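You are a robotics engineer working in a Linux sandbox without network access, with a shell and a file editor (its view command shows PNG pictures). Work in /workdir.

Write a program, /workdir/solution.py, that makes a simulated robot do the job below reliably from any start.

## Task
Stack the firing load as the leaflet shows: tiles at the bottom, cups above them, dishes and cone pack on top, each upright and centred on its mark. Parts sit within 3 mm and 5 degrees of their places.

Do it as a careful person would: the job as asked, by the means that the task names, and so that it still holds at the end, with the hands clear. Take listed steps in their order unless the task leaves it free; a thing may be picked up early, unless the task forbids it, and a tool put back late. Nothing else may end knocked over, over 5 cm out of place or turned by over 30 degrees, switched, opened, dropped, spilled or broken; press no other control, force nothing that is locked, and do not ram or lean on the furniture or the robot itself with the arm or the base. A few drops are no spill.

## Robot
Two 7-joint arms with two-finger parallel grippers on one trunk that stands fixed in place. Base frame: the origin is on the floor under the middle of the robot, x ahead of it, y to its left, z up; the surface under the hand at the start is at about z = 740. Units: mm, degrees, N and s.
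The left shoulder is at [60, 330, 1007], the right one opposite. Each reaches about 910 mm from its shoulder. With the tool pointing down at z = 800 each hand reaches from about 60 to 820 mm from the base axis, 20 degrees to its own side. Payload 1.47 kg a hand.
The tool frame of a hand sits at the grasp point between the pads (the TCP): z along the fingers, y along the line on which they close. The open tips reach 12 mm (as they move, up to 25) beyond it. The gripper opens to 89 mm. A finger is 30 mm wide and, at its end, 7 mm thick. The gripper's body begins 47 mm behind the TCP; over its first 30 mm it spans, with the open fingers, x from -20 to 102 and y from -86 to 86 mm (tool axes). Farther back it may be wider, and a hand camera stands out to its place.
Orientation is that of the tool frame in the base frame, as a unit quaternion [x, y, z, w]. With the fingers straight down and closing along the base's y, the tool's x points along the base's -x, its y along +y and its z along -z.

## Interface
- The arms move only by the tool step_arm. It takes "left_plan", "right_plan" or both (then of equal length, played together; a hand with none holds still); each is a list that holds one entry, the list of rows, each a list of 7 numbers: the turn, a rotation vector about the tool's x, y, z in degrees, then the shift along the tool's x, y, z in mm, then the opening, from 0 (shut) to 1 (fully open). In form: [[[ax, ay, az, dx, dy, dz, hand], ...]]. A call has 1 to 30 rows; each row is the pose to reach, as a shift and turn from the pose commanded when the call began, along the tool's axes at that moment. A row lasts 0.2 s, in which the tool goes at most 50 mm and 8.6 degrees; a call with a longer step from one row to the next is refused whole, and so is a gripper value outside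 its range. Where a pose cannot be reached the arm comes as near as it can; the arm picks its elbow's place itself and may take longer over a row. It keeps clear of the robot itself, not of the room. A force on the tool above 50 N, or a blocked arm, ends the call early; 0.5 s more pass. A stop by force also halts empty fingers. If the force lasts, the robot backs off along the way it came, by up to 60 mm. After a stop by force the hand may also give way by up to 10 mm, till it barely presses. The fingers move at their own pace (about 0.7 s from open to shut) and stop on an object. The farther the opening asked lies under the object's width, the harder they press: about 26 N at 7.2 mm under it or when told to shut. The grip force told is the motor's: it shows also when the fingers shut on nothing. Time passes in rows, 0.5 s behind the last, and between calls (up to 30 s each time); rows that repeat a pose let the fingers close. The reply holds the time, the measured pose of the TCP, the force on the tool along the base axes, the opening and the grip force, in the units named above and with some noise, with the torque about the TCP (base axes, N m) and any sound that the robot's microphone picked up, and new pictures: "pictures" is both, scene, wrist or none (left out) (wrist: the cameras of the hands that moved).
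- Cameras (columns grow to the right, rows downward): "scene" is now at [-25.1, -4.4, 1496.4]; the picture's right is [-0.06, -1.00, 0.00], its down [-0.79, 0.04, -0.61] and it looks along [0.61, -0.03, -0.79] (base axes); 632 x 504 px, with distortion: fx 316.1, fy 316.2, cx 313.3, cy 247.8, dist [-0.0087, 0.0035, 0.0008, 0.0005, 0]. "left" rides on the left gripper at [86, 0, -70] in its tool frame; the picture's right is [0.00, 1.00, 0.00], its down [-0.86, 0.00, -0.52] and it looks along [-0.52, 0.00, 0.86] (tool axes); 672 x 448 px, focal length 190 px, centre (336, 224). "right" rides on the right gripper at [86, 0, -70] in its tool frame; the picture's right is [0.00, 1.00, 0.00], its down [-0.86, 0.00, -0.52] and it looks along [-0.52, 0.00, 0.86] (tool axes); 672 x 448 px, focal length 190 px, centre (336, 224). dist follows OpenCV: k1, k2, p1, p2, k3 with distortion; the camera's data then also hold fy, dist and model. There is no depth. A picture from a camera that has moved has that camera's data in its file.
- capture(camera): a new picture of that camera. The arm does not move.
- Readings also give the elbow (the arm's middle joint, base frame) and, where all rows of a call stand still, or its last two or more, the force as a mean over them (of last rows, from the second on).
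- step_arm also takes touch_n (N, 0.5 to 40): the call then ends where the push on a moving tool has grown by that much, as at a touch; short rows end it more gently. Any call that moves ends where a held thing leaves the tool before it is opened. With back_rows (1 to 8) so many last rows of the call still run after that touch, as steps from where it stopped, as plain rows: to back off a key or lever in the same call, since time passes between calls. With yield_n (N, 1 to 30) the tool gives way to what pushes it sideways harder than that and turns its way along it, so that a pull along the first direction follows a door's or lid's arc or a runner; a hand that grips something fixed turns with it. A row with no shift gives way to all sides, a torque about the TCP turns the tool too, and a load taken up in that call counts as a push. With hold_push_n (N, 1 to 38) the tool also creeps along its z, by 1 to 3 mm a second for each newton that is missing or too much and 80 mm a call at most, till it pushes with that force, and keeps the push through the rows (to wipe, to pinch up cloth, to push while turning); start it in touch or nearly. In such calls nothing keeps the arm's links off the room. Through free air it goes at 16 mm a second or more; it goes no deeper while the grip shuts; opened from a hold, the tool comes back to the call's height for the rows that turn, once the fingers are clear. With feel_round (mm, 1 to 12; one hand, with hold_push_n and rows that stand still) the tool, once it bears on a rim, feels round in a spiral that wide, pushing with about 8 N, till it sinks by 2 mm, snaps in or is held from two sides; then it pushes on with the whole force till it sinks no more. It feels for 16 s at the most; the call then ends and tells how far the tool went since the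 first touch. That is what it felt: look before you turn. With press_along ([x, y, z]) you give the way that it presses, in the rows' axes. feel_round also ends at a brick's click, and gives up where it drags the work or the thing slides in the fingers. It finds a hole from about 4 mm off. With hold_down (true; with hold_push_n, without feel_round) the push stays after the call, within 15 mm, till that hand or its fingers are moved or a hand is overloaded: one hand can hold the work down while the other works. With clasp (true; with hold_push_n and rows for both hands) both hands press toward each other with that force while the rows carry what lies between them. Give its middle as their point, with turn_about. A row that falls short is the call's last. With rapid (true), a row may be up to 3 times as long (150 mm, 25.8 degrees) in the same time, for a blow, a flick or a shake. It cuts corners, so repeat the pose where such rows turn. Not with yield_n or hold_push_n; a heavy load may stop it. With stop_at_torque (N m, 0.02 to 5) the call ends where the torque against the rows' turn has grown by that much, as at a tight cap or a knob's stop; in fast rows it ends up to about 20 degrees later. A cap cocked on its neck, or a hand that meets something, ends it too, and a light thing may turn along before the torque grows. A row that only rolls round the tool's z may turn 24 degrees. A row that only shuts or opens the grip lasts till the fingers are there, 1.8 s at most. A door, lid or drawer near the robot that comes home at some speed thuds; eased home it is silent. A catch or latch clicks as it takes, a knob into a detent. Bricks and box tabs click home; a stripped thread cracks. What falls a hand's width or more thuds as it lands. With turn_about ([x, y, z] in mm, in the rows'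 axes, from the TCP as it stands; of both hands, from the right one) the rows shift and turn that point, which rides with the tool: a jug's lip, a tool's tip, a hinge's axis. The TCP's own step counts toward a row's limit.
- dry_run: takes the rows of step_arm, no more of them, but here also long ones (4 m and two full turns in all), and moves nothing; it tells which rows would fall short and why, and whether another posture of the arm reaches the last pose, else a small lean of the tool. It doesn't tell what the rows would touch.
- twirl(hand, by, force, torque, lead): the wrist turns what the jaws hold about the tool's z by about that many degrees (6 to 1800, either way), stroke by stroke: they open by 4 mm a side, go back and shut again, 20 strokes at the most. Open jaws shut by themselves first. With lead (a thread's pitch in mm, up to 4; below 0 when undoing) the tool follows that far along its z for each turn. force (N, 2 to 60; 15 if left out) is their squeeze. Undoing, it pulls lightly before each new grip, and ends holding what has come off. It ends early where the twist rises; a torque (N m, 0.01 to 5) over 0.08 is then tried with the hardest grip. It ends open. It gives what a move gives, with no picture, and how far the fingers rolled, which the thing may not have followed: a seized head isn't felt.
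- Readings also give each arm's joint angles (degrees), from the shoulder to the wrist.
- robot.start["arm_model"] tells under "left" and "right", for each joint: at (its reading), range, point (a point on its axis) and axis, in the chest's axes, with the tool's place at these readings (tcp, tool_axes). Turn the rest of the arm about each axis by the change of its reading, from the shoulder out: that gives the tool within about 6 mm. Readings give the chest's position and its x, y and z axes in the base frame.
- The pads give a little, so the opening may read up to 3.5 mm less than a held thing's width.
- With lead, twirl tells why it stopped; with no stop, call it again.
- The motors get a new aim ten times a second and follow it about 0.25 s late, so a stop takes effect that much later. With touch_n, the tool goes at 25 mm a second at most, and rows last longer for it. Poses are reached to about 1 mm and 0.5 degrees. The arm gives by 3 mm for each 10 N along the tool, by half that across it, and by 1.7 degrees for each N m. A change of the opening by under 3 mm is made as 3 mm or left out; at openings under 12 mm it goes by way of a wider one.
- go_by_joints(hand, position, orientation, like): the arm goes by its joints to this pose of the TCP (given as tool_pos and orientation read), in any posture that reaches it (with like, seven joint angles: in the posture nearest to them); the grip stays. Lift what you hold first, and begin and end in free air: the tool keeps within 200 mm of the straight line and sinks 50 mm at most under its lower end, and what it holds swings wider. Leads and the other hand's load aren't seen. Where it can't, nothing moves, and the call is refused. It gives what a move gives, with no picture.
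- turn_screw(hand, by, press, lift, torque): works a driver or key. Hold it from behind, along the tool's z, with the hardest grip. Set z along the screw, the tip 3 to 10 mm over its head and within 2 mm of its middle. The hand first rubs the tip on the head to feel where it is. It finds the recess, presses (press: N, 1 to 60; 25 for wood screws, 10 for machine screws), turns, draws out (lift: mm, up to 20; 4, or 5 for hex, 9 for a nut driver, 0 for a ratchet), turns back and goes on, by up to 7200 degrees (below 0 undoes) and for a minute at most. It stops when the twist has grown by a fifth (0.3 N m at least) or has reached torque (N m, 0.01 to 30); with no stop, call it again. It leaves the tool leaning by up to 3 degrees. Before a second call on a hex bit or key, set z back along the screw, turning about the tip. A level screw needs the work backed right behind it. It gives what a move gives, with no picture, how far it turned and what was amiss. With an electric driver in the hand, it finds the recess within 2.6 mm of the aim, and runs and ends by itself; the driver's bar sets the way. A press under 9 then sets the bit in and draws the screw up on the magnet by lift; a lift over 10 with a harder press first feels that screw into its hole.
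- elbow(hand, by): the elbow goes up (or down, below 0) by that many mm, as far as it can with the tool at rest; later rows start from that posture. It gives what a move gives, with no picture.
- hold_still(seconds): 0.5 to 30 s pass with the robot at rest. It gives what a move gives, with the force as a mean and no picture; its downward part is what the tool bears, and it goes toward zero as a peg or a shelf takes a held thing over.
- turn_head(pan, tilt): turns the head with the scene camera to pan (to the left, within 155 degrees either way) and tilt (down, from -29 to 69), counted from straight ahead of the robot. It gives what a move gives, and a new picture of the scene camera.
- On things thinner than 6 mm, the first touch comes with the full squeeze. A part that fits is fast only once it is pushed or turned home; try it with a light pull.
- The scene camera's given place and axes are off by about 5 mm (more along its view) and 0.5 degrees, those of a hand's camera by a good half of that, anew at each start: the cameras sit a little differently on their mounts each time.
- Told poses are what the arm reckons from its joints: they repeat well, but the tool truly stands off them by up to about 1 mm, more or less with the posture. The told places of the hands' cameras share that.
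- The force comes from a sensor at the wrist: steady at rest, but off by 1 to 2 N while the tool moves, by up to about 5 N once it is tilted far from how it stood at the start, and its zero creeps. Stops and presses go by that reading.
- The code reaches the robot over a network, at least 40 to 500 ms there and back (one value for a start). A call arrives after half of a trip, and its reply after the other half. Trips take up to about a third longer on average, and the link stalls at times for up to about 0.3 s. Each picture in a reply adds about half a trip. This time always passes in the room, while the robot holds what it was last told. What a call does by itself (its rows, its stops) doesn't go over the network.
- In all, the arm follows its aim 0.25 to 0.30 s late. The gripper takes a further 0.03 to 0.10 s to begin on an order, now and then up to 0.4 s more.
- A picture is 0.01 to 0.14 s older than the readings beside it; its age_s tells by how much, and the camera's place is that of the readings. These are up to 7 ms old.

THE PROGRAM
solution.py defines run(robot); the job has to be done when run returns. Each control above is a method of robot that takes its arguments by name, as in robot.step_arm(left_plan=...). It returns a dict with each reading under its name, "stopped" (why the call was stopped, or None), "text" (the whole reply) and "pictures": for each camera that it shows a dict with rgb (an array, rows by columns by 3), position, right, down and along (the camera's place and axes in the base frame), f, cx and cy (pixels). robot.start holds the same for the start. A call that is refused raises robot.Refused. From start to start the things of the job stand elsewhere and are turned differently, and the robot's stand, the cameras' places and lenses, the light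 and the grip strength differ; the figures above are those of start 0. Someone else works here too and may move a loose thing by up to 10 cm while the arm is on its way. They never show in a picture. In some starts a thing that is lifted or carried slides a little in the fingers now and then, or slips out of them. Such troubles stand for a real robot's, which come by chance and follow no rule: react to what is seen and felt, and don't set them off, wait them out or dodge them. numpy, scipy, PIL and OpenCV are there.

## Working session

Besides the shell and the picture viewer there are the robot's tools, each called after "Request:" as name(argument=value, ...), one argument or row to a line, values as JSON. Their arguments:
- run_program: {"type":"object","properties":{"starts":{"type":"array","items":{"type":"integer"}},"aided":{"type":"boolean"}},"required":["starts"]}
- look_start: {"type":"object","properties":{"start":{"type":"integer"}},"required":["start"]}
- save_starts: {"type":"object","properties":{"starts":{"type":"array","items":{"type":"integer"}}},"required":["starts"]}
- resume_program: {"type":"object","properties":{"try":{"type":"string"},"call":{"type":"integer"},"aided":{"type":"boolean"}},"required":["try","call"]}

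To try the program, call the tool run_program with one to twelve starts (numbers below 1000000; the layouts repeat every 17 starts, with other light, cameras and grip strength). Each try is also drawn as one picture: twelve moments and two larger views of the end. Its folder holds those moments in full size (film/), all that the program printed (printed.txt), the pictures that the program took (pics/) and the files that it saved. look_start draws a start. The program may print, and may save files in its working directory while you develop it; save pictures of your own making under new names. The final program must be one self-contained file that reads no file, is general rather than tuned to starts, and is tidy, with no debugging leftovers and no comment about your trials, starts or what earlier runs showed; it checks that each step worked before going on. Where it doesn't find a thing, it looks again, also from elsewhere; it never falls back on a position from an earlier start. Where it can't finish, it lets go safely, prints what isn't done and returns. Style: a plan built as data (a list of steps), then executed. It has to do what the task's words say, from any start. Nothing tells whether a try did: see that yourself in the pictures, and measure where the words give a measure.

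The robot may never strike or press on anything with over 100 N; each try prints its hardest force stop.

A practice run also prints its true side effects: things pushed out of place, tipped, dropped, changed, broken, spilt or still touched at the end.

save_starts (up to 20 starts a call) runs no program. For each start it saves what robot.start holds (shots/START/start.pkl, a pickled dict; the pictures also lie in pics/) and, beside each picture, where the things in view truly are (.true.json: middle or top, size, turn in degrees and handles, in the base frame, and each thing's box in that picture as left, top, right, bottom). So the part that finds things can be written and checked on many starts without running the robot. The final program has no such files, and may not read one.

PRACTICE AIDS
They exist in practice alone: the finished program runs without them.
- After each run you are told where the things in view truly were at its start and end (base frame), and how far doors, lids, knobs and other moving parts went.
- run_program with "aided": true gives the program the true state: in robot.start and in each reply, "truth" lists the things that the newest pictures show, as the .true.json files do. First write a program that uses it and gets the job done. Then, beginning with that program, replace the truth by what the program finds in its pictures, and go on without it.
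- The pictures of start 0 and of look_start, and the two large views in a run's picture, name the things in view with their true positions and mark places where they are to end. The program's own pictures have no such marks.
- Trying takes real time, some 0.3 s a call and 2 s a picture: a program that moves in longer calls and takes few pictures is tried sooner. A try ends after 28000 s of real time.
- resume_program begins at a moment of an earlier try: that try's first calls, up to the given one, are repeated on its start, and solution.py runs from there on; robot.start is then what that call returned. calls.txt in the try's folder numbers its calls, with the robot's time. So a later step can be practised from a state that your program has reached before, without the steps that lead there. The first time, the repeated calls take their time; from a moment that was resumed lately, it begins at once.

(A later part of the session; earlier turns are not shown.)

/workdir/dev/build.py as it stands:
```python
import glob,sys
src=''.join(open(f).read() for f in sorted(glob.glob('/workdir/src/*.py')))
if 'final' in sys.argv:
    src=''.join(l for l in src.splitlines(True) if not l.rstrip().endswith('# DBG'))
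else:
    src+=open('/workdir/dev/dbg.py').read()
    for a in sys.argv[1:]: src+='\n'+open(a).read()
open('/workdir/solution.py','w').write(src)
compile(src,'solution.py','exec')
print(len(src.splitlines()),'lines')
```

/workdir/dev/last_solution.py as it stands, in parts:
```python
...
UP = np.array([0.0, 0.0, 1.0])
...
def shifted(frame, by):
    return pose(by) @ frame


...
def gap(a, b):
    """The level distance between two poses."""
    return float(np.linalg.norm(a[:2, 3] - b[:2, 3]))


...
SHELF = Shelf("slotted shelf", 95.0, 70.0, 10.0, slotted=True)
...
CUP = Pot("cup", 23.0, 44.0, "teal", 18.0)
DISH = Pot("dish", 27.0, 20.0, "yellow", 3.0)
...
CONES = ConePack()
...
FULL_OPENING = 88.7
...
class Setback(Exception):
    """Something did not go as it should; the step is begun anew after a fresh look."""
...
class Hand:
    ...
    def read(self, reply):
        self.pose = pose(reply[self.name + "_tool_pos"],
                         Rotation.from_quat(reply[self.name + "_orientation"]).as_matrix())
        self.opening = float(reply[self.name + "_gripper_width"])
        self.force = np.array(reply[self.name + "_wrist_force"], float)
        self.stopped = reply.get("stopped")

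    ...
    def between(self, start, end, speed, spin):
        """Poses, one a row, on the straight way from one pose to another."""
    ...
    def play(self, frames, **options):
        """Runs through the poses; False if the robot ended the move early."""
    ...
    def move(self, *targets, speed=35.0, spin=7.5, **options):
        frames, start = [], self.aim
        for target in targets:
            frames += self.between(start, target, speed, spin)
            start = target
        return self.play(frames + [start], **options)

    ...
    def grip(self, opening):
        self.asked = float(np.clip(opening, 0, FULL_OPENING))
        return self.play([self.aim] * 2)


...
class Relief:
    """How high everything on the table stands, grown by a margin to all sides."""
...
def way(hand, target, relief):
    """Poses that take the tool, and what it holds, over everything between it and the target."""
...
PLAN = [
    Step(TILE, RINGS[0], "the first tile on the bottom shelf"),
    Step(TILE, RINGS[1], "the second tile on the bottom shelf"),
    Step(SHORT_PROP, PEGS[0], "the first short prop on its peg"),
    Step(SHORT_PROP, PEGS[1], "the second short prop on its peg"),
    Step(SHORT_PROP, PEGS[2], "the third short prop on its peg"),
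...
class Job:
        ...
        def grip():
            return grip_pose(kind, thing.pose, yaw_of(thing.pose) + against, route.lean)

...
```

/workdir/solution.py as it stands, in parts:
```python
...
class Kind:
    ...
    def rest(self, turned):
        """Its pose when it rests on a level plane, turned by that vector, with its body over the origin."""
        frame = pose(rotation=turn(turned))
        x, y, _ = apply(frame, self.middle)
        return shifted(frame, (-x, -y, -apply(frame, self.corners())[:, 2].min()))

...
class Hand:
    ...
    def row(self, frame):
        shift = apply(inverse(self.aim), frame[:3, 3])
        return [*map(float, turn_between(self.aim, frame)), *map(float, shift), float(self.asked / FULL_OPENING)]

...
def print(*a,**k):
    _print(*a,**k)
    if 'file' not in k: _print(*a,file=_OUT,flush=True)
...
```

Request:
run_program(
  starts=[326,47,332,328,348],
  aided=true,
)

```text
start 326: the program ran to its end; ended at 1008 s after 420 calls; force stops 0; side effects: none; picture: runs/031_start326/film.png
truly, at the start (base frame, mm): bottom kiln shelf middle [640.0, -93.0, 750.0], turned -91.0 degrees; unfired pink tile middle [483.0, -241.0, 744.0], turned 88.0 degrees; unfired pink tile middle [448.0, -311.0, 744.0], turned -96.0 degrees; short kiln prop middle [459.0, -100.0, 761.0], turned 117.0 degrees; short kiln prop middle [522.0, 213.0, 761.0], turned 75.0 degrees; short kiln prop middle [542.0, 136.0, 761.0], turned 125.0 degrees; slotted kiln shelf middle [712.0, 210.0, 745.0], turned -76.0 degrees; unfired teal cup middle [520.0, -154.0, 762.0], turned -80.0 degrees; unfired teal cup middle [569.0, -298.0, 762.0], turned -110.0 degrees; tall kiln prop middle [513.0, 321.0, 776.0], turned 166.0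 degrees; tall kiln prop middle [474.0, 136.0, 776.0], turned -24.0 degrees; tall kiln prop middle [510.0, -37.0, 776.0], turned -25.0 degrees; slotted kiln shelf middle [702.0, -314.0, 745.0], turned -99.0 degrees; unfired yellow dish middle [492.0, -422.0, 750.0], turned -85.0 degrees; unfired yellow dish middle [576.0, -392.0, 750.0], turned -90.0 degrees; cone pack middle [527.0, 77.0, 758.0], turned 8.0 degrees
truly, at the end (base frame, mm): bottom kiln shelf middle [640.0, -92.0, 750.0], turned -91.0 degrees; unfired pink tile middle [642.0, -33.0, 758.0], turned 89.0 degrees; unfired pink tile middle [639.0, -151.0, 758.0], turned -91.0 degrees; short kiln prop middle [587.0, -92.0, 775.0], turned 63.0 degrees; short kiln prop middle [692.0, -172.0, 775.0], turned 169.0 degrees; slotted kiln shelf middle [641.0, -93.0, 851.0], turned -91.0 degrees; unfired teal cup middle [641.0, -34.0, 812.0], turned -75.0 degrees; unfired teal cup middle [638.0, -151.0, 812.0], turned -109.0 degrees; tall kiln prop middle [586.0, -91.0, 826.0], turned 165.0 degrees; tall kiln prop middle [692.0, -172.0, 826.0], turned -27.0 degrees; tall kiln prop middle [697.0, -15.0, 826.0], turned -27.0 degrees; slotted kiln shelf middle [640.0, -92.0, 785.0], turned -92.0 degrees; unfired yellow dish middle [642.0, -33.0, 866.0], turned -86.0 degrees; unfired yellow dish middle [639.0, -152.0, 866.0], turned -71.0 degrees; cone pack middle [693.0, -94.0, 874.0], turned -92.0 degrees; corner button middle [629.0, 472.0, 749.0], turned -90.0 degrees
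slid cup 29.2
At the second cup on the middle shelf: the cup is not where it was.
At the top shelf on the tall props: the left hand stopped on its way: stopped in row 3 (left hand): the held thing left the tool; the commanded pose is now the measured one.
The firing load is stacked.
cpu 91 pictures 145

start 47: the program ran to its end; ended at 879 s after 356 calls; force stops 0; side effects: none; picture: runs/031_start47/film.png
truly, at the start (base frame, mm): bottom kiln shelf middle [659.0, -20.0, 750.0], turned -90.0 degrees; unfired pink tile middle [507.0, -27.0, 744.0], turned -77.0 degrees; unfired pink tile middle [541.0, -110.0, 744.0], turned 167.0 degrees; short kiln prop middle [430.0, 161.0, 761.0], turned -164.0 degrees; short kiln prop middle [530.0, 254.0, 761.0], turned -158.0 degrees; short kiln prop middle [443.0, 326.0, 761.0], turned -77.0 degrees; slotted kiln shelf middle [697.0, 275.0, 745.0], turned -84.0 degrees; unfired teal cup middle [651.0, -206.0, 762.0], turned -95.0 degrees; unfired teal cup middle [573.0, -214.0, 762.0], turned -95.0 degrees; tall kiln prop middle [546.0, 32.0, 776.0], turned 113.0 degrees; tall kiln prop middle [473.0, 241.0, 776.0], turned -10.0 degrees; tall kiln prop middle [692.0, 111.0, 776.0], turned 77.0 degrees; slotted kiln shelf middle [800.0, -336.0, 745.0], turned 2.0 degrees; unfired yellow dish middle [476.0, -318.0, 750.0], turned 165.0 degrees; unfired yellow dish middle [612.0, -312.0, 750.0], turned -79.0 degrees; cone pack middle [551.0, 181.0, 758.0], turned 55.0 degrees
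truly, at the end (base frame, mm): bottom kiln shelf middle [659.0, -20.0, 750.0], turned -90.0 degrees; unfired pink tile middle [659.0, -79.0, 758.0], turned -90.0 degrees; unfired pink tile middle [659.0, 39.0, 758.0], turned 180.0 degrees; short kiln prop middle [713.0, -98.0, 775.0], turned -164.0 degrees; short kiln prop middle [605.0, -21.0, 775.0], turned 157.0 degrees; slotted kiln shelf middle [659.0, -21.0, 785.0], turned -90.0 degrees; unfired teal cup middle [659.0, -79.0, 812.0], turned -94.0 degrees; tall kiln prop middle [714.0, -98.0, 826.0], turned 113.0 degrees; tall kiln prop middle [712.0, 57.0, 826.0], turned -12.0 degrees; tall kiln prop middle [604.0, -21.0, 826.0], turned 152.0 degrees; slotted kiln shelf middle [658.0, -20.0, 851.0], turned -89.0 degrees; unfired yellow dish middle [658.0, 39.0, 866.0], turned 180.0 degrees; unfired yellow dish middle [659.0, -80.0, 866.0], turned -78.0 degrees; cone pack middle [711.0, -21.0, 874.0], turned -89.0 degrees; corner button middle [629.0, 522.0, 749.0], turned -90.0 degrees; grooved post middle [531.0, -740.0, 804.0], turned -90.0 degrees
slid tall prop [  0.    0.  -13.9] [0. 0. 0.]
SHIFT slotted shelf 0 [ 798. -336.  745.] to 0 [ 480. -160.  740.] right 3.2 [(-178, -14), (90, -14)]
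The firing load is stacked.
cpu 60 pictures 116

start 332: the program ran to its end; ended at 807 s after 390 calls; force stops 0; side effects: none; picture: runs/031_start332/film.png
truly, at the start (base frame, mm): bottom kiln shelf middle [594.0, 67.0, 750.0], turned -174.0 degrees; unfired pink tile middle [420.0, -177.0, 744.0], turned 47.0 degrees; unfired pink tile middle [408.0, -265.0, 744.0], turned 43.0 degrees; short kiln prop middle [643.0, -107.0, 761.0], turned 106.0 degrees; short kiln prop middle [530.0, 203.0, 761.0], turned -147.0 degrees; short kiln prop middle [406.0, 171.0, 761.0], turned 32.0 degrees; slotted kiln shelf middle [651.0, 306.0, 745.0], turned 91.0 degrees; unfired teal cup middle [529.0, -152.0, 762.0], turned -120.0 degrees; unfired teal cup middle [545.0, -275.0, 762.0], turned -127.0 degrees; tall kiln prop middle [619.0, -53.0, 776.0], turned -10.0 degrees; tall kiln prop middle [472.0, -74.0, 776.0], turned -57.0 degrees; tall kiln prop middle [456.0, 118.0, 776.0], turned 76.0 degrees; slotted kiln shelf middle [679.0, -286.0, 745.0], turned 88.0 degrees; unfired yellow dish middle [407.0, -427.0, 750.0], turned 88.0 degrees; unfired yellow dish middle [497.0, -401.0, 750.0], turned 52.0 degrees; cone pack middle [391.0, -40.0, 758.0], turned 9.0 degrees
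truly, at the end (base frame, mm): bottom kiln shelf middle [594.0, 67.0, 750.0], turned -174.0 degrees; unfired pink tile middle [536.0, 61.0, 758.0], turned 95.0 degrees; short kiln prop middle [677.0, 20.0, 775.0], turned -141.0 degrees; short kiln prop middle [523.0, 5.0, 775.0], turned 37.0 degrees; slotted kiln shelf middle [595.0, 67.0, 851.0], turned -174.0 degrees; unfired teal cup middle [654.0, 73.0, 812.0], turned -115.0 degrees; unfired teal cup middle [537.0, 61.0, 812.0], turned -91.0 degrees; tall kiln prop middle [677.0, 20.0, 826.0], turned -5.0 degrees; tall kiln prop middle [590.0, 121.0, 826.0], turned -51.0 degrees; tall kiln prop middle [523.0, 4.0, 826.0], turned 112.0 degrees; slotted kiln shelf middle [595.0, 67.0, 785.0], turned -174.0 degrees; unfired yellow dish middle [653.0, 72.0, 866.0], turned 78.0 degrees; unfired yellow dish middle [536.0, 61.0, 866.0], turned 42.0 degrees; cone pack middle [600.0, 14.0, 874.0], turned -175.0 degrees; corner button middle [579.0, 522.0, 749.0], turned -90.0 degrees; corner button middle [639.0, 522.0, 749.0], turned -90.0 degrees
At the first tile on the bottom shelf: the tile is not where it was.
The firing load is stacked.
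cpu 81 pictures 126

start 328: the program ran to its end; ended at 697 s after 337 calls; force stops 0; side effects: none; picture: runs/031_start328/film.png
truly, at the start (base frame, mm): bottom kiln shelf middle [511.0, -67.0, 750.0], turned -167.0 degrees; unfired pink tile middle [353.0, -228.0, 744.0], turned 36.0 degrees; unfired pink tile middle [501.0, -358.0, 744.0], turned 23.0 degrees; short kiln prop middle [335.0, -85.0, 761.0], turned -120.0 degrees; short kiln prop middle [468.0, 60.0, 761.0], turned -130.0 degrees; short kiln prop middle [346.0, 51.0, 761.0], turned 167.0 degrees; slotted kiln shelf middle [696.0, 269.0, 745.0], turned 0.0 degrees; unfired teal cup middle [447.0, -217.0, 762.0], turned -64.0 degrees; unfired teal cup middle [385.0, -306.0, 762.0], turned 104.0 degrees; tall kiln prop middle [503.0, 166.0, 776.0], turned 51.0 degrees; tall kiln prop middle [615.0, 66.0, 776.0], turned -131.0 degrees; tall kiln prop middle [550.0, 255.0, 776.0], turned -159.0 degrees; slotted kiln shelf middle [625.0, -311.0, 745.0], turned -90.0 degrees; unfired yellow dish middle [423.0, -474.0, 750.0], turned 30.0 degrees; unfired yellow dish middle [523.0, -513.0, 750.0], turned -44.0 degrees; cone pack middle [325.0, -141.0, 758.0], turned 177.0 degrees
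truly, at the end (base frame, mm): bottom kiln shelf middle [511.0, -67.0, 750.0], turned -167.0 degrees; unfired pink tile middle [569.0, -54.0, 758.0], turned 12.0 degrees; short kiln prop middle [599.0, -103.0, 775.0], turned -122.0 degrees; short kiln prop middle [447.0, -137.0, 775.0], turned -132.0 degrees; slotted kiln shelf middle [512.0, -68.0, 851.0], turned -167.0 degrees; unfired teal cup middle [570.0, -54.0, 812.0], turned -52.0 degrees; unfired teal cup middle [454.0, -80.0, 812.0], turned 101.0 degrees; tall kiln prop middle [599.0, -103.0, 826.0], turned 48.0 degrees; tall kiln prop middle [500.0, -15.0, 826.0], turned -134.0 degrees; tall kiln prop middle [446.0, -138.0, 826.0], turned -162.0 degrees; slotted kiln shelf middle [511.0, -67.0, 785.0], turned -167.0 degrees; unfired yellow dish middle [569.0, -54.0, 866.0], turned 28.0 degrees; unfired yellow dish middle [454.0, -80.0, 866.0], turned -46.0 degrees; cone pack middle [523.0, -119.0, 874.0], turned -168.0 degrees; corner button middle [529.0, 472.0, 749.0], turned -90.0 degrees; corner button middle [589.0, 472.0, 749.0], turned -90.0 degrees
The firing load is stacked.
cpu 58 pictures 114

start 348: the program ran to its end; ended at 921 s after 429 calls; force stops 0; side effects: none; picture: runs/031_start348/film.png
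truly, at the start (base frame, mm): bottom kiln shelf middle [580.0, -2.0, 750.0], turned -91.0 degrees; unfired pink tile middle [352.0, -164.0, 744.0], turned -8.0 degrees; unfired pink tile middle [354.0, -277.0, 744.0], turned 12.0 degrees; short kiln prop middle [374.0, -96.0, 761.0], turned -26.0 degrees; short kiln prop middle [414.0, 276.0, 761.0], turned -8.0 degrees; short kiln prop middle [505.0, 139.0, 761.0], turned 11.0 degrees; slotted kiln shelf middle [557.0, 292.0, 745.0], turned 53.0 degrees; unfired teal cup middle [467.0, -171.0, 762.0], turned -142.0 degrees; unfired teal cup middle [481.0, -276.0, 762.0], turned -126.0 degrees; tall kiln prop middle [393.0, 136.0, 776.0], turned -108.0 degrees; tall kiln prop middle [540.0, -202.0, 776.0], turned -46.0 degrees; tall kiln prop middle [371.0, 46.0, 776.0], turned 68.0 degrees; slotted kiln shelf middle [664.0, -365.0, 745.0], turned 100.0 degrees; unfired yellow dish middle [440.0, -458.0, 750.0], turned -145.0 degrees; unfired yellow dish middle [530.0, -387.0, 750.0], turned -78.0 degrees; cone pack middle [432.0, 78.0, 758.0], turned 93.0 degrees
truly, at the end (base frame, mm): bottom kiln shelf middle [580.0, -2.0, 750.0], turned -91.0 degrees; unfired pink tile middle [578.0, -61.0, 758.0], turned -1.0 degrees; unfired pink tile middle [581.0, 57.0, 758.0], turned -1.0 degrees; short kiln prop middle [526.0, -1.0, 775.0], turned -39.0 degrees; short kiln prop middle [633.0, -82.0, 775.0], turned 66.0 degrees; slotted kiln shelf middle [581.0, -2.0, 785.0], turned -91.0 degrees; unfired teal cup middle [582.0, 57.0, 812.0], turned -143.0 degrees; unfired teal cup middle [579.0, -61.0, 812.0], turned -126.0 degrees; tall kiln prop middle [636.0, 75.0, 826.0], turned -94.0 degrees; tall kiln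 prop middle [633.0, -81.0, 826.0], turned -47.0 degrees; tall kiln prop middle [526.0, -1.0, 826.0], turned 66.0 degrees; slotted kiln shelf middle [580.0, -2.0, 851.0], turned -91.0 degrees; unfired yellow dish middle [579.0, -61.0, 866.0], turned -117.0 degrees; unfired yellow dish middle [582.0, 57.0, 866.0], turned -79.0 degrees; cone pack middle [633.0, -4.0, 874.0], turned -91.0 degrees; corner button middle [529.0, 522.0, 749.0], turned -90.0 degrees
At the first tile on the bottom shelf: the tile is not between the fingers.
At the second tile on the bottom shelf: the right hand stopped on its way: stopped in row 15 (right hand): the held thing left the tool; the commanded pose is now the measured one.
The firing load is stacked.
cpu 103 pictures 143
```

```bash
cd /workdir; cat > dev/stress2.py <<'E'

# ---- practice: lets chosen parts go late in the carry, over or near the stack, to exercise the recovery
_travel=Job.travel
_S={}
def _stress_travel(self,hand,target):
    if 'rng' not in _S:
        _S['rng']=rng=np.random.default_rng(int(np.asarray(self.robot.start['pictures']['scene']['rgb'],int).sum()))
        steps=[s for s in PLAN if isinstance(s,Place)]
        shelves=[s for s in steps if s.kind is SHELF]; rest=[s for s in steps if s.kind in _DROP_KINDS]
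        _S['steps']=[shelves[i] for i in rng.permutation(2)[:_DROP_SHELVES]]+[rest[i] for i in rng.permutation(len(rest))[:_DROP_COUNT]]
    rng=_S['rng']
    step=next((s for s in PLAN if s not in self.done),None)
    if hand.held and step in _S['steps'] and hand.held.kind is step.kind and not hand.held.fallen and gap(target,hand.pose)>80 and gap(target,self.base.pose)<130:
        _S['steps'].remove(step)
        frames=way(hand,target,Relief(self.table,[hand.held]))
        fs=[];start=hand.aim
        for f in frames: fs+=hand.between(start,f,35.,7.5); start=f
        far=rng.uniform(5,_DROP_FAR)
        k=next(i for i,f in enumerate(fs) if gap(f,target)<far); k=max(k-2,1)
        fs+=[fs[-1]]*3
        if k>8: hand.play(fs[:k-8]); fs=fs[k-8:]; k=8
        rows=[hand.row(f) for f in fs[:k+3]]
        for r in rows[k:]: r[6]=min(1.,(hand.held_width+10)/FULL_OPENING)
        print('LETGO',step.words,(fs[k]@hand.in_hand)[:3,3].round(),round(far))
        hand.read(self.robot.step_arm(**{hand.name+'_plan':[rows]})); hand.aim=hand.pose
        hand.move(shifted(hand.aim,25*UP)); hand.grip(0.)
        raise Setback('let go')
    _travel(self,hand,target)
Job.travel=_stress_travel
_DROP_KINDS=[CUP,DISH,CONES]; _DROP_COUNT=2; _DROP_SHELVES=1; _DROP_FAR=110
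_cs=check_stock
def check_stock(table,pictures):
    _cs(table,pictures); seen=[]
    for p in pictures[::-1]:
        for t in p.truth or []:
            if t['name'] in _KINDS and not any(np.linalg.norm(np.subtract(t['centre'],o))<5 for o in seen):
                seen.append(t['centre'])
                if t['tilt']>2: print('  TILTED',t['name'],t['centre'],t['yaw'],t['tilt'],'pics',pictures[0].index,pictures[-1].index)
E
python3 dev/build.py final; cp solution.py dev/last_solution.py; python3 dev/build.py dev/stress2.py
```

```text
2178 lines
2338 lines
```

Request:
run_program(
  starts=[140,141,142,143,144,145],
  aided=true,
)

```text
start 140: the program ran to its end; ended at 2090 s after 676 calls; force stops 0; side effects: none; picture: runs/032_start140/film.png
truly, at the start (base frame, mm): bottom kiln shelf middle [632.0, 173.0, 750.0], turned -77.0 degrees; unfired pink tile middle [448.0, -11.0, 744.0], turned -96.0 degrees; unfired pink tile middle [376.0, -160.0, 744.0], turned 170.0 degrees; short kiln prop middle [486.0, 260.0, 761.0], turned -102.0 degrees; short kiln prop middle [424.0, 275.0, 761.0], turned 96.0 degrees; short kiln prop middle [558.0, 436.0, 761.0], turned -21.0 degrees; slotted kiln shelf middle [680.0, 436.0, 745.0], turned 90.0 degrees; unfired teal cup middle [520.0, 12.0, 762.0], turned 18.0 degrees; unfired teal cup middle [459.0, -128.0, 762.0], turned 33.0 degrees; tall kiln prop middle [386.0, 324.0, 776.0], turned 89.0 degrees; tall kiln prop middle [473.0, 203.0, 776.0], turned -125.0 degrees; tall kiln prop middle [500.0, 359.0, 776.0], turned -78.0 degrees; slotted kiln shelf middle [686.0, -182.0, 745.0], turned -11.0 degrees; unfired yellow dish middle [407.0, -261.0, 750.0], turned 154.0 degrees;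 unfired yellow dish middle [512.0, -235.0, 750.0], turned -180.0 degrees; cone pack middle [451.0, 115.0, 758.0], turned 19.0 degrees
truly, at the end (base frame, mm): bottom kiln shelf middle [632.0, 173.0, 750.0], turned -77.0 degrees; unfired pink tile middle [619.0, 230.0, 758.0], turned -77.0 degrees; unfired pink tile middle [646.0, 116.0, 758.0], turned -166.0 degrees; short kiln prop middle [581.0, 160.0, 775.0], turned 46.0 degrees; short kiln prop middle [704.0, 111.0, 775.0], turned -55.0 degrees; short kiln prop middle [667.0, 262.0, 775.0], turned -98.0 degrees; slotted kiln shelf middle [662.0, 289.0, 771.0], turned -2.0 degrees; unfired teal cup middle [520.0, 12.0, 762.0], turned 18.0 degrees; unfired teal cup middle [459.0, -128.0, 762.0], turned 33.0 degrees; tall kiln prop middle [386.0, 324.0, 776.0], turned 89.0 degrees; tall kiln prop middle [473.0, 203.0, 776.0], turned -125.0 degrees; tall kiln prop middle [500.0, 359.0, 776.0], turned -78.0 degrees; slotted kiln shelf middle [686.0, -182.0, 745.0], turned -11.0 degrees; unfired yellow dish middle [407.0, -261.0, 750.0], turned 154.0 degrees; unfired yellow dish middle [512.0, -235.0, 750.0], turned -180.0 degrees; cone pack middle [451.0, 115.0, 758.0], turned 19.0 degrees
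ile on the bottom shelf: a tile is not to be seen, or lies where no hand can set it upright.
UNFOUND unfired pink tile [619.0, 230.0, 758.0] -77.0 0 116
  TILTED slotted kiln shelf [662.0, 289.0, 771.0] -2.0 22 pics 111 130
At the first tile on the bottom shelf: a tile is not to be seen, or lies where no hand can set it upright.
UNFOUND unfired pink tile [619.0, 230.0, 758.0] -77.0 0 116
  TILTED slotted kiln shelf [662.0, 289.0, 771.0] -2.0 22 pics 131 150
At the first tile on the bottom shelf: a tile is not to be seen, or lies where no hand can set it upright.
UNFOUND unfired pink tile [619.0, 230.0, 758.0] -77.0 0 116
  TILTED slotted kiln shelf [662.0, 289.0, 771.0] -2.0 22 pics 151 170
At the first tile on the bottom shelf: a tile is not to be seen, or lies where no hand can set it upright.
UNFOUND unfired pink tile [619.0, 230.0, 758.0] -77.0 0 116
  TILTED slotted kiln shelf [662.0, 289.0, 771.0] -2.0 22 pics 171 190
At the first tile on the bottom shelf: a tile is not to be seen, or lies where no hand can set it upright.
UNFOUND unfired pink tile [619.0, 230.0, 758.0] -77.0 0 116
  TILTED slotted kiln shelf [662.0, 289.0, 771.0] -2.0 22 pics 191 210
At the first tile on the bottom shelf: a tile is not to be seen, or lies where no hand can set it upright.
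UNFOUND unfired pink tile [619.0, 230.0, 758.0] -77.0 0 116
  TILTED slotted kiln shelf [662.0, 289.0, 771.0] -2.0 22 pics 211 230
At the first tile on the bottom shelf: a tile is not to be seen, or lies where no hand can set it upright.
UNFOUND unfired pink tile [619.0, 230.0, 758.0] -77.0 0 116
  TILTED slotted kiln shelf [662.0, 289.0, 771.0] -2.0 22 pics 231 250
At the first tile on the bottom shelf: a tile is not to be seen, or lies where no hand can set it upright.
UNFOUND unfired pink tile [619.0, 230.0, 758.0] -77.0 0 116
  TILTED slotted kiln shelf [662.0, 289.0, 771.0] -2.0 22 pics 251 270
At the first tile on the bottom shelf: a tile is not to be seen, or lies where no hand can set it upright.
Not done: the first tile on the bottom shelf; the check of the bottom shelf; the middle shelf on the short props; the first cup on the middle shelf; the second cup on the middle shelf; the first tall prop on its spigot; the second tall prop on its spigot; the third tall prop on its spigot; the check of the middle shelf; the top shelf on the tall props; the cone pack on the top shelf; the first dish on the top shelf; the second dish on the top shelf; the check of the top shelf.
cpu 438 pictures 271

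start 141: the program ran to its end; ended at 1505 s after 655 calls; force stops 0; side effects: none; picture: runs/032_start141/film.png
truly, at the start (base frame, mm): bottom kiln shelf middle [511.0, -67.0, 750.0], turned -167.0 degrees; unfired pink tile middle [353.0, -228.0, 744.0], turned 36.0 degrees; unfired pink tile middle [501.0, -358.0, 744.0], turned 23.0 degrees; short kiln prop middle [335.0, -85.0, 761.0], turned -120.0 degrees; short kiln prop middle [468.0, 60.0, 761.0], turned -130.0 degrees; short kiln prop middle [346.0, 51.0, 761.0], turned 167.0 degrees; slotted kiln shelf middle [696.0, 269.0, 745.0], turned 0.0 degrees; unfired teal cup middle [447.0, -217.0, 762.0], turned -64.0 degrees; unfired teal cup middle [385.0, -306.0, 762.0], turned 104.0 degrees; tall kiln prop middle [503.0, 166.0, 776.0], turned 51.0 degrees; tall kiln prop middle [615.0, 66.0, 776.0], turned -131.0 degrees; tall kiln prop middle [550.0, 255.0, 776.0], turned -159.0 degrees; slotted kiln shelf middle [625.0, -311.0, 745.0], turned -90.0 degrees; unfired yellow dish middle [423.0, -474.0, 750.0], turned 30.0 degrees; unfired yellow dish middle [523.0, -513.0, 750.0], turned -44.0 degrees; cone pack middle [325.0, -141.0, 758.0], turned 177.0 degrees
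truly, at the end (base frame, mm): bottom kiln shelf middle [511.0, -67.0, 750.0], turned -167.0 degrees; unfired pink tile middle [569.0, -55.0, 758.0], turned 12.0 degrees; short kiln prop middle [599.0, -103.0, 775.0], turned -155.0 degrees; short kiln prop middle [446.0, -137.0, 775.0], turned -133.0 degrees; short kiln prop middle [500.0, -14.0, 775.0], turned 165.0 degrees; slotted kiln shelf middle [510.0, -67.0, 851.0], turned -168.0 degrees; unfired teal cup middle [453.0, -80.0, 812.0], turned -84.0 degrees; unfired teal cup middle [569.0, -54.0, 812.0], turned 118.0 degrees; tall kiln prop middle [500.0, -15.0, 826.0], turned 92.0 degrees; tall kiln prop middle [598.0, -103.0, 826.0], turned -179.0 degrees; tall kiln prop middle [445.0, -138.0, 826.0], turned -147.0 degrees; slotted kiln shelf middle [511.0, -67.0, 785.0], turned -168.0 degrees; unfired yellow dish middle [453.0, -80.0, 866.0], turned 41.0 degrees; unfired yellow dish middle [568.0, -55.0, 866.0], turned -46.0 degrees; cone pack middle [520.0, -119.0, 874.0], turned -167.0 degrees; corner button middle [529.0, 472.0, 749.0], turned -90.0 degrees
LETGO the middle shelf on the short props [ 550. -153.  821.] 62
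At the middle shelf on the short props: let go.
UNFOUND unfired pink tile [556.0, -29.0, 758.0] 5.0 0 28
UNFOUND short kiln prop [564.0, -71.0, 766.0] -158.0 88 47
  TILTED short kiln prop [564.0, -71.0, 766.0] -158.0 88 pics 49 60
  TILTED slotted kiln shelf [574.0, -178.0, 764.0] -133.0 16 pics 49 60
SHIFT slotted shelf 16 [ 573. -178.  765.] to 0 [ 540. -300.  740.] right 2.2 [(-133, 0), (-90, 0)]
To be done again: the first tile on the bottom shelf.
To be done again: the first short prop on its peg.
  TILTED short kiln prop [563.0, -71.0, 766.0] -160.0 90 pics 65 76
SHIFT short prop 90 [565. -79. 766.] to 15 [502.  97. 744.] left 6.4 [(110, -60), (120, 15)]
At the first tall prop on its spigot: the tall prop is not where it was.
  TILTED tall kiln prop [552.0, 151.0, 752.0] 72.0 90 pics 117 128
SHIFT tall prop 90 [544. 154. 752.] to 90 [476. 283. 752.] left 7.9 [(162, 15), (56, 15)]
SHIFT tall prop 90 [460. 260. 752.] to 0 [500. 220. 740.] left 2.7 [(56, 30), (-154, -60)]
LETGO the cone pack on the top shelf [ 413. -131.  904.] 76
At the cone pack on the top shelf: let go.
LETGO the first dish on the top shelf [ 523. -184.  894.] 110
At the first dish on the top shelf: let go.
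The firing load is stacked.
cpu 177 pictures 215

start 142: the program ran to its end; ended at 2852 s after 979 calls; force stops 0; side effects: none; picture: runs/032_start142/film.png
truly, at the start (base frame, mm): bottom kiln shelf middle [596.0, 23.0, 750.0], turned -8.0 degrees; unfired pink tile middle [384.0, -135.0, 744.0], turned -83.0 degrees; unfired pink tile middle [353.0, -215.0, 744.0], turned 176.0 degrees; short kiln prop middle [441.0, 274.0, 761.0], turned 142.0 degrees; short kiln prop middle [392.0, 232.0, 761.0], turned -15.0 degrees; short kiln prop middle [342.0, 254.0, 761.0], turned -38.0 degrees; slotted kiln shelf middle [606.0, 258.0, 745.0], turned -91.0 degrees; unfired teal cup middle [622.0, -123.0, 762.0], turned 82.0 degrees; unfired teal cup middle [457.0, -128.0, 762.0], turned -120.0 degrees; tall kiln prop middle [412.0, 71.0, 776.0], turned 150.0 degrees; tall kiln prop middle [439.0, 151.0, 776.0], turned 75.0 degrees; tall kiln prop middle [448.0, 399.0, 776.0], turned -158.0 degrees; slotted kiln shelf middle [649.0, -308.0, 745.0], turned -177.0 degrees; unfired yellow dish middle [430.0, -260.0, 750.0], turned 112.0 degrees; unfired yellow dish middle [396.0, -393.0, 750.0], turned -25.0 degrees; cone pack middle [427.0, -22.0, 758.0], turned 94.0 degrees
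truly, at the end (base frame, mm): bottom kiln shelf middle [596.0, 23.0, 750.0], turned -8.0 degrees; unfired pink tile middle [655.0, 15.0, 758.0], turned -98.0 degrees; short kiln prop middle [589.0, -31.0, 775.0], turned -22.0 degrees; short kiln prop middle [681.0, 67.0, 775.0], turned 0.0 degrees; slotted kiln shelf middle [596.0, 23.0, 785.0], turned -7.0 degrees; unfired teal cup middle [537.0, 30.0, 812.0], turned 71.0 degrees; unfired teal cup middle [654.0, 16.0, 812.0], turned -108.0 degrees; tall kiln prop middle [500.0, -99.0, 776.0], turned 46.0 degrees; tall kiln prop middle [610.0, 552.0, 752.0], turned -80.0 degrees; tall kiln prop middle [525.0, 88.0, 826.0], turned -149.0 degrees; slotted kiln shelf middle [580.0, -220.0, 745.0], turned -60.0 degrees; unfired yellow dish middle [430.0, -260.0, 750.0], turned 112.0 degrees; unfired yellow dish middle [396.0, -393.0, 750.0], turned -25.0 degrees; cone pack middle [427.0, -22.0, 758.0], turned 94.0 degrees; corner button middle [529.0, 572.0, 749.0], turned -90.0 degrees; grooved post middle [431.0, -690.0, 804.0], turned -90.0 degrees
rop is not to be seen, or lies where no hand can set it upright.
UNFOUND tall kiln prop [610.0, 552.0, 752.0] -80.0 90 478
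  TILTED tall kiln prop [610.0, 552.0, 752.0] -80.0 90 pics 191 210
At the second tall prop on its spigot: a tall prop is not to be seen, or lies where no hand can set it upright.
UNFOUND tall kiln prop [610.0, 552.0, 752.0] -80.0 90 478
  TILTED tall kiln prop [610.0, 552.0, 752.0] -80.0 90 pics 211 230
At the second tall prop on its spigot: a tall prop is not to be seen, or lies where no hand can set it upright.
UNFOUND tall kiln prop [610.0, 552.0, 752.0] -80.0 90 478
  TILTED tall kiln prop [610.0, 552.0, 752.0] -80.0 90 pics 231 250
At the second tall prop on its spigot: a tall prop is not to be seen, or lies where no hand can set it upright.
UNFOUND tall kiln prop [610.0, 552.0, 752.0] -80.0 90 478
  TILTED tall kiln prop [610.0, 552.0, 752.0] -80.0 90 pics 251 270
At the second tall prop on its spigot: a tall prop is not to be seen, or lies where no hand can set it upright.
UNFOUND tall kiln prop [610.0, 552.0, 752.0] -80.0 90 478
  TILTED tall kiln prop [610.0, 552.0, 752.0] -80.0 90 pics 271 290
At the second tall prop on its spigot: a tall prop is not to be seen, or lies where no hand can set it upright.
UNFOUND tall kiln prop [610.0, 552.0, 752.0] -80.0 90 478
  TILTED tall kiln prop [610.0, 552.0, 752.0] -80.0 90 pics 291 310
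At the second tall prop on its spigot: a tall prop is not to be seen, or lies where no hand can set it upright.
UNFOUND tall kiln prop [610.0, 552.0, 752.0] -80.0 90 478
  TILTED tall kiln prop [610.0, 552.0, 752.0] -80.0 90 pics 311 330
At the second tall prop on its spigot: a tall prop is not to be seen, or lies where no hand can set it upright.
UNFOUND tall kiln prop [610.0, 552.0, 752.0] -80.0 90 478
  TILTED tall kiln prop [610.0, 552.0, 752.0] -80.0 90 pics 331 350
At the second tall prop on its spigot: a tall prop is not to be seen, or lies where no hand can set it upright.
UNFOUND tall kiln prop [610.0, 552.0, 752.0] -80.0 90 478
  TILTED tall kiln prop [610.0, 552.0, 752.0] -80.0 90 pics 351 370
At the second tall prop on its spigot: a tall prop is not to be seen, or lies where no hand can set it upright.
Not done: the second tall prop on its spigot; the third tall prop on its spigot; the check of the middle shelf; the top shelf on the tall props; the cone pack on the top shelf; the first dish on the top shelf; the second dish on the top shelf; the check of the top shelf.
cpu 659 pictures 371

start 143: the program ran to its end; ended at 3230 s after 958 calls; force stops 0; side effects: load tall0 broken; picture: runs/032_start143/film.png
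truly, at the start (base frame, mm): bottom kiln shelf middle [622.0, 31.0, 750.0], turned 83.0 degrees; unfired pink tile middle [461.0, -174.0, 744.0], turned 96.0 degrees; unfired pink tile middle [415.0, -253.0, 744.0], turned 22.0 degrees; short kiln prop middle [474.0, 110.0, 761.0], turned -88.0 degrees; short kiln prop middle [433.0, 10.0, 761.0], turned -117.0 degrees; short kiln prop middle [492.0, 4.0, 761.0], turned -161.0 degrees; slotted kiln shelf middle [648.0, 261.0, 745.0], turned 169.0 degrees; unfired teal cup middle [530.0, -150.0, 762.0], turned -89.0 degrees; unfired teal cup middle [523.0, -290.0, 762.0], turned -90.0 degrees; tall kiln prop middle [423.0, -50.0, 776.0], turned 64.0 degrees; tall kiln prop middle [484.0, 187.0, 776.0], turned -107.0 degrees; tall kiln prop middle [424.0, 91.0, 776.0], turned -20.0 degrees; slotted kiln shelf middle [664.0, -221.0, 745.0], turned -84.0 degrees; unfired yellow dish middle [542.0, -475.0, 750.0], turned 85.0 degrees; unfired yellow dish middle [512.0, -368.0, 750.0], turned -134.0 degrees; cone pack middle [402.0, -112.0, 758.0], turned -5.0 degrees
truly, at the end (base frame, mm): bottom kiln shelf middle [622.0, 31.0, 750.0], turned 83.0 degrees; unfired pink tile middle [615.0, -27.0, 758.0], turned 83.0 degrees; short kiln prop middle [676.0, 24.0, 775.0], turned 40.0 degrees; short kiln prop middle [577.0, 114.0, 775.0], turned -3.0 degrees; short kiln prop middle [559.0, -40.0, 775.0], turned -153.0 degrees; slotted kiln shelf middle [622.0, 31.0, 785.0], turned 84.0 degrees; unfired teal cup middle [615.0, -28.0, 812.0], turned -78.0 degrees; unfired teal cup middle [629.0, 90.0, 812.0], turned -153.0 degrees; tall kiln prop middle [5059.0, -11417.0, -60003.0], turned -123.0 degrees; tall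 kiln prop middle [577.0, 114.0, 826.0], turned -114.0 degrees; tall kiln prop middle [675.0, 25.0, 826.0], turned -12.0 degrees; slotted kiln shelf middle [500.0, -221.0, 745.0], turned 30.0 degrees; unfired yellow dish middle [542.0, -475.0, 750.0], turned 85.0 degrees; unfired yellow dish middle [512.0, -368.0, 750.0], turned -134.0 degrees; cone pack middle [402.0, -112.0, 758.0], turned -5.0 degrees; corner button middle [579.0, 522.0, 749.0], turned -90.0 degrees
1417.0, -60003.0] -123.0 95 999
  TILTED tall kiln prop [5059.0, -11417.0, -60003.0] -123.0 95 pics 191 210
At the first tall prop on its spigot: a tall prop is not to be seen, or lies where no hand can set it upright.
UNFOUND tall kiln prop [5059.0, -11417.0, -60003.0] -123.0 95 999
  TILTED tall kiln prop [5059.0, -11417.0, -60003.0] -123.0 95 pics 211 230
At the first tall prop on its spigot: a tall prop is not to be seen, or lies where no hand can set it upright.
UNFOUND tall kiln prop [5059.0, -11417.0, -60003.0] -123.0 95 999
  TILTED tall kiln prop [5059.0, -11417.0, -60003.0] -123.0 95 pics 231 250
At the first tall prop on its spigot: a tall prop is not to be seen, or lies where no hand can set it upright.
UNFOUND tall kiln prop [5059.0, -11417.0, -60003.0] -123.0 95 999
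  TILTED tall kiln prop [5059.0, -11417.0, -60003.0] -123.0 95 pics 251 270
At the first tall prop on its spigot: a tall prop is not to be seen, or lies where no hand can set it upright.
UNFOUND tall kiln prop [5059.0, -11417.0, -60003.0] -123.0 95 999
  TILTED tall kiln prop [5059.0, -11417.0, -60003.0] -123.0 95 pics 271 290
At the first tall prop on its spigot: a tall prop is not to be seen, or lies where no hand can set it upright.
UNFOUND tall kiln prop [5059.0, -11417.0, -60003.0] -123.0 95 999
  TILTED tall kiln prop [5059.0, -11417.0, -60003.0] -123.0 95 pics 291 310
At the first tall prop on its spigot: a tall prop is not to be seen, or lies where no hand can set it upright.
UNFOUND tall kiln prop [5059.0, -11417.0, -60003.0] -123.0 95 999
  TILTED tall kiln prop [5059.0, -11417.0, -60003.0] -123.0 95 pics 311 330
At the first tall prop on its spigot: a tall prop is not to be seen, or lies where no hand can set it upright.
UNFOUND tall kiln prop [5059.0, -11417.0, -60003.0] -123.0 95 999
  TILTED tall kiln prop [5059.0, -11417.0, -60003.0] -123.0 95 pics 331 350
At the first tall prop on its spigot: a tall prop is not to be seen, or lies where no hand can set it upright.
UNFOUND tall kiln prop [5059.0, -11417.0, -60003.0] -123.0 95 999
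  TILTED tall kiln prop [5059.0, -11417.0, -60003.0] -123.0 95 pics 351 370
At the first tall prop on its spigot: a tall prop is not to be seen, or lies where no hand can set it upright.
Not done: the first tall prop on its spigot; the check of the middle shelf; the top shelf on the tall props; the cone pack on the top shelf; the first dish on the top shelf; the second dish on the top shelf; the check of the top shelf.
cpu 683 pictures 371

start 144: the program ran to its end; ended at 1343 s after 548 calls; force stops 0; side effects: none; picture: runs/032_start144/film.png
truly, at the start (base frame, mm): bottom kiln shelf middle [580.0, -2.0, 750.0], turned -91.0 degrees; unfired pink tile middle [352.0, -164.0, 744.0], turned -8.0 degrees; unfired pink tile middle [354.0, -277.0, 744.0], turned 12.0 degrees; short kiln prop middle [374.0, -96.0, 761.0], turned -26.0 degrees; short kiln prop middle [414.0, 276.0, 761.0], turned -8.0 degrees; short kiln prop middle [505.0, 139.0, 761.0], turned 11.0 degrees; slotted kiln shelf middle [557.0, 292.0, 745.0], turned 53.0 degrees; unfired teal cup middle [467.0, -171.0, 762.0], turned -142.0 degrees; unfired teal cup middle [481.0, -276.0, 762.0], turned -126.0 degrees; tall kiln prop middle [393.0, 136.0, 776.0], turned -108.0 degrees; tall kiln prop middle [540.0, -202.0, 776.0], turned -46.0 degrees; tall kiln prop middle [371.0, 46.0, 776.0], turned 68.0 degrees; slotted kiln shelf middle [664.0, -365.0, 745.0], turned 100.0 degrees; unfired yellow dish middle [440.0, -458.0, 750.0], turned -145.0 degrees; unfired yellow dish middle [530.0, -387.0, 750.0], turned -78.0 degrees; cone pack middle [432.0, 78.0, 758.0], turned 93.0 degrees
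truly, at the end (base frame, mm): bottom kiln shelf middle [580.0, -2.0, 750.0], turned -91.0 degrees; unfired pink tile middle [579.0, -61.0, 758.0], turned -1.0 degrees; unfired pink tile middle [581.0, 56.0, 758.0], turned -1.0 degrees; short kiln prop middle [525.0, -2.0, 775.0], turned -49.0 degrees; short kiln prop middle [632.0, -81.0, 775.0], turned 71.0 degrees; slotted kiln shelf middle [580.0, -1.0, 785.0], turned -91.0 degrees; unfired teal cup middle [579.0, -61.0, 812.0], turned -175.0 degrees; tall kiln prop middle [636.0, 76.0, 826.0], turned -94.0 degrees; tall kiln prop middle [633.0, -80.0, 826.0], turned -47.0 degrees; tall kiln prop middle [525.0, -1.0, 826.0], turned 67.0 degrees; slotted kiln shelf middle [580.0, -2.0, 851.0], turned -91.0 degrees; unfired yellow dish middle [580.0, -61.0, 866.0], turned -134.0 degrees; unfired yellow dish middle [581.0, 57.0, 866.0], turned -79.0 degrees; cone pack middle [634.0, -3.0, 874.0], turned -91.0 degrees; corner button middle [529.0, 522.0, 749.0], turned -90.0 degrees; corner button middle [589.0, 522.0, 749.0], turned -90.0 degrees
LETGO the middle shelf on the short props [576.  49. 820.] 35
At the middle shelf on the short props: let go.
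  TILTED slotted kiln shelf [553.0, 97.0, 777.0] -54.0 18 pics 48 59
SHIFT slotted shelf 18 [554.  97. 777.] to 0 [500. 300. 740.] left 2.0 [(125, -23), (120, -15)]
LETGO the second cup on the middle shelf [ 495. -106.  817.] 84
At the second cup on the middle shelf: let go.
LETGO the second dish on the top shelf [ 542. -168.  847.] 78
At the second dish on the top shelf: let go.
The firing load is stacked.
cpu 119 pictures 180

start 145: the program ran to its end; ended at 2607 s after 863 calls; force stops 0; side effects: none; picture: runs/032_start145/film.png
truly, at the start (base frame, mm): bottom kiln shelf middle [594.0, 67.0, 750.0], turned -174.0 degrees; unfired pink tile middle [420.0, -177.0, 744.0], turned 47.0 degrees; unfired pink tile middle [408.0, -265.0, 744.0], turned 43.0 degrees; short kiln prop middle [643.0, -107.0, 761.0], turned 106.0 degrees; short kiln prop middle [530.0, 203.0, 761.0], turned -147.0 degrees; short kiln prop middle [406.0, 171.0, 761.0], turned 32.0 degrees; slotted kiln shelf middle [651.0, 306.0, 745.0], turned 91.0 degrees; unfired teal cup middle [529.0, -152.0, 762.0], turned -120.0 degrees; unfired teal cup middle [545.0, -275.0, 762.0], turned -127.0 degrees; tall kiln prop middle [619.0, -53.0, 776.0], turned -10.0 degrees; tall kiln prop middle [472.0, -74.0, 776.0], turned -57.0 degrees; tall kiln prop middle [456.0, 118.0, 776.0], turned 76.0 degrees; slotted kiln shelf middle [679.0, -286.0, 745.0], turned 88.0 degrees; unfired yellow dish middle [407.0, -427.0, 750.0], turned 88.0 degrees; unfired yellow dish middle [497.0, -401.0, 750.0], turned 52.0 degrees; cone pack middle [391.0, -40.0, 758.0], turned 9.0 degrees
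truly, at the end (base frame, mm): bottom kiln shelf middle [594.0, 67.0, 750.0], turned -174.0 degrees; unfired pink tile middle [535.0, 61.0, 758.0], turned 96.0 degrees; unfired pink tile middle [653.0, 72.0, 758.0], turned 6.0 degrees; short kiln prop middle [589.0, 120.0, 775.0], turned 98.0 degrees; short kiln prop middle [677.0, 21.0, 775.0], turned -141.0 degrees; short kiln prop middle [522.0, 5.0, 775.0], turned 37.0 degrees; slotted kiln shelf middle [661.0, 273.0, 745.0], turned 159.0 degrees; unfired teal cup middle [654.0, 73.0, 812.0], turned -114.0 degrees; unfired teal cup middle [537.0, 61.0, 812.0], turned -75.0 degrees; tall kiln prop middle [678.0, 21.0, 826.0], turned -4.0 degrees; tall kiln prop middle [523.0, 5.0, 826.0], turned -51.0 degrees; tall kiln prop middle [617.0, 177.0, 752.0], turned -91.0 degrees; slotted kiln shelf middle [595.0, 67.0, 785.0], turned -174.0 degrees; unfired yellow dish middle [407.0, -427.0, 750.0], turned 88.0 degrees; unfired yellow dish middle [497.0, -401.0, 750.0], turned 52.0 degrees; cone pack middle [391.0, -40.0, 758.0], turned 9.0 degrees
  TILTED tall kiln prop [617.0, 177.0, 752.0] -91.0 90 pics 190 209
At the third tall prop on its spigot: a tall prop is not to be seen, or lies where no hand can set it upright.
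UNFOUND slotted kiln shelf [661.0, 273.0, 745.0] 159.0 180 220
  TILTED slotted kiln shelf [661.0, 273.0, 745.0] 159.0 180 pics 210 229
  TILTED tall kiln prop [617.0, 177.0, 752.0] -91.0 90 pics 210 229
At the third tall prop on its spigot: a tall prop is not to be seen, or lies where no hand can set it upright.
UNFOUND slotted kiln shelf [661.0, 273.0, 745.0] 159.0 180 220
UNFOUND tall kiln prop [617.0, 177.0, 752.0] -91.0 90 183
  TILTED slotted kiln shelf [661.0, 273.0, 745.0] 159.0 180 pics 230 249
  TILTED tall kiln prop [617.0, 177.0, 752.0] -91.0 90 pics 230 249
At the third tall prop on its spigot: a tall prop is not to be seen, or lies where no hand can set it upright.
UNFOUND slotted kiln shelf [661.0, 273.0, 745.0] 159.0 180 220
  TILTED slotted kiln shelf [661.0, 273.0, 745.0] 159.0 180 pics 250 269
  TILTED tall kiln prop [617.0, 177.0, 752.0] -91.0 90 pics 250 269
At the third tall prop on its spigot: a tall prop is not to be seen, or lies where no hand can set it upright.
UNFOUND slotted kiln shelf [661.0, 273.0, 745.0] 159.0 180 220
UNFOUND tall kiln prop [617.0, 177.0, 752.0] -91.0 90 183
  TILTED slotted kiln shelf [661.0, 273.0, 745.0] 159.0 180 pics 270 289
  TILTED tall kiln prop [617.0, 177.0, 752.0] -91.0 90 pics 270 289
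At the third tall prop on its spigot: a tall prop is not to be seen, or lies where no hand can set it upright.
UNFOUND slotted kiln shelf [661.0, 273.0, 745.0] 159.0 180 220
UNFOUND tall kiln prop [617.0, 177.0, 752.0] -91.0 90 183
  TILTED slotted kiln shelf [661.0, 273.0, 745.0] 159.0 180 pics 290 309
  TILTED tall kiln prop [617.0, 177.0, 752.0] -91.0 90 pics 290 309
At the third tall prop on its spigot: a tall prop is not to be seen, or lies where no hand can set it upright.
UNFOUND slotted kiln shelf [661.0, 273.0, 745.0] 159.0 180 220
  TILTED slotted kiln shelf [661.0, 273.0, 745.0] 159.0 180 pics 310 329
  TILTED tall kiln prop [617.0, 177.0, 752.0] -91.0 90 pics 310 329
At the third tall prop on its spigot: a tall prop is not to be seen, or lies where no hand can set it upright.
Not done: the third tall prop on its spigot; the check of the middle shelf; the top shelf on the tall props; the cone pack on the top shelf; the first dish on the top shelf; the second dish on the top shelf; the check of the top shelf.
cpu 555 pictures 330
```

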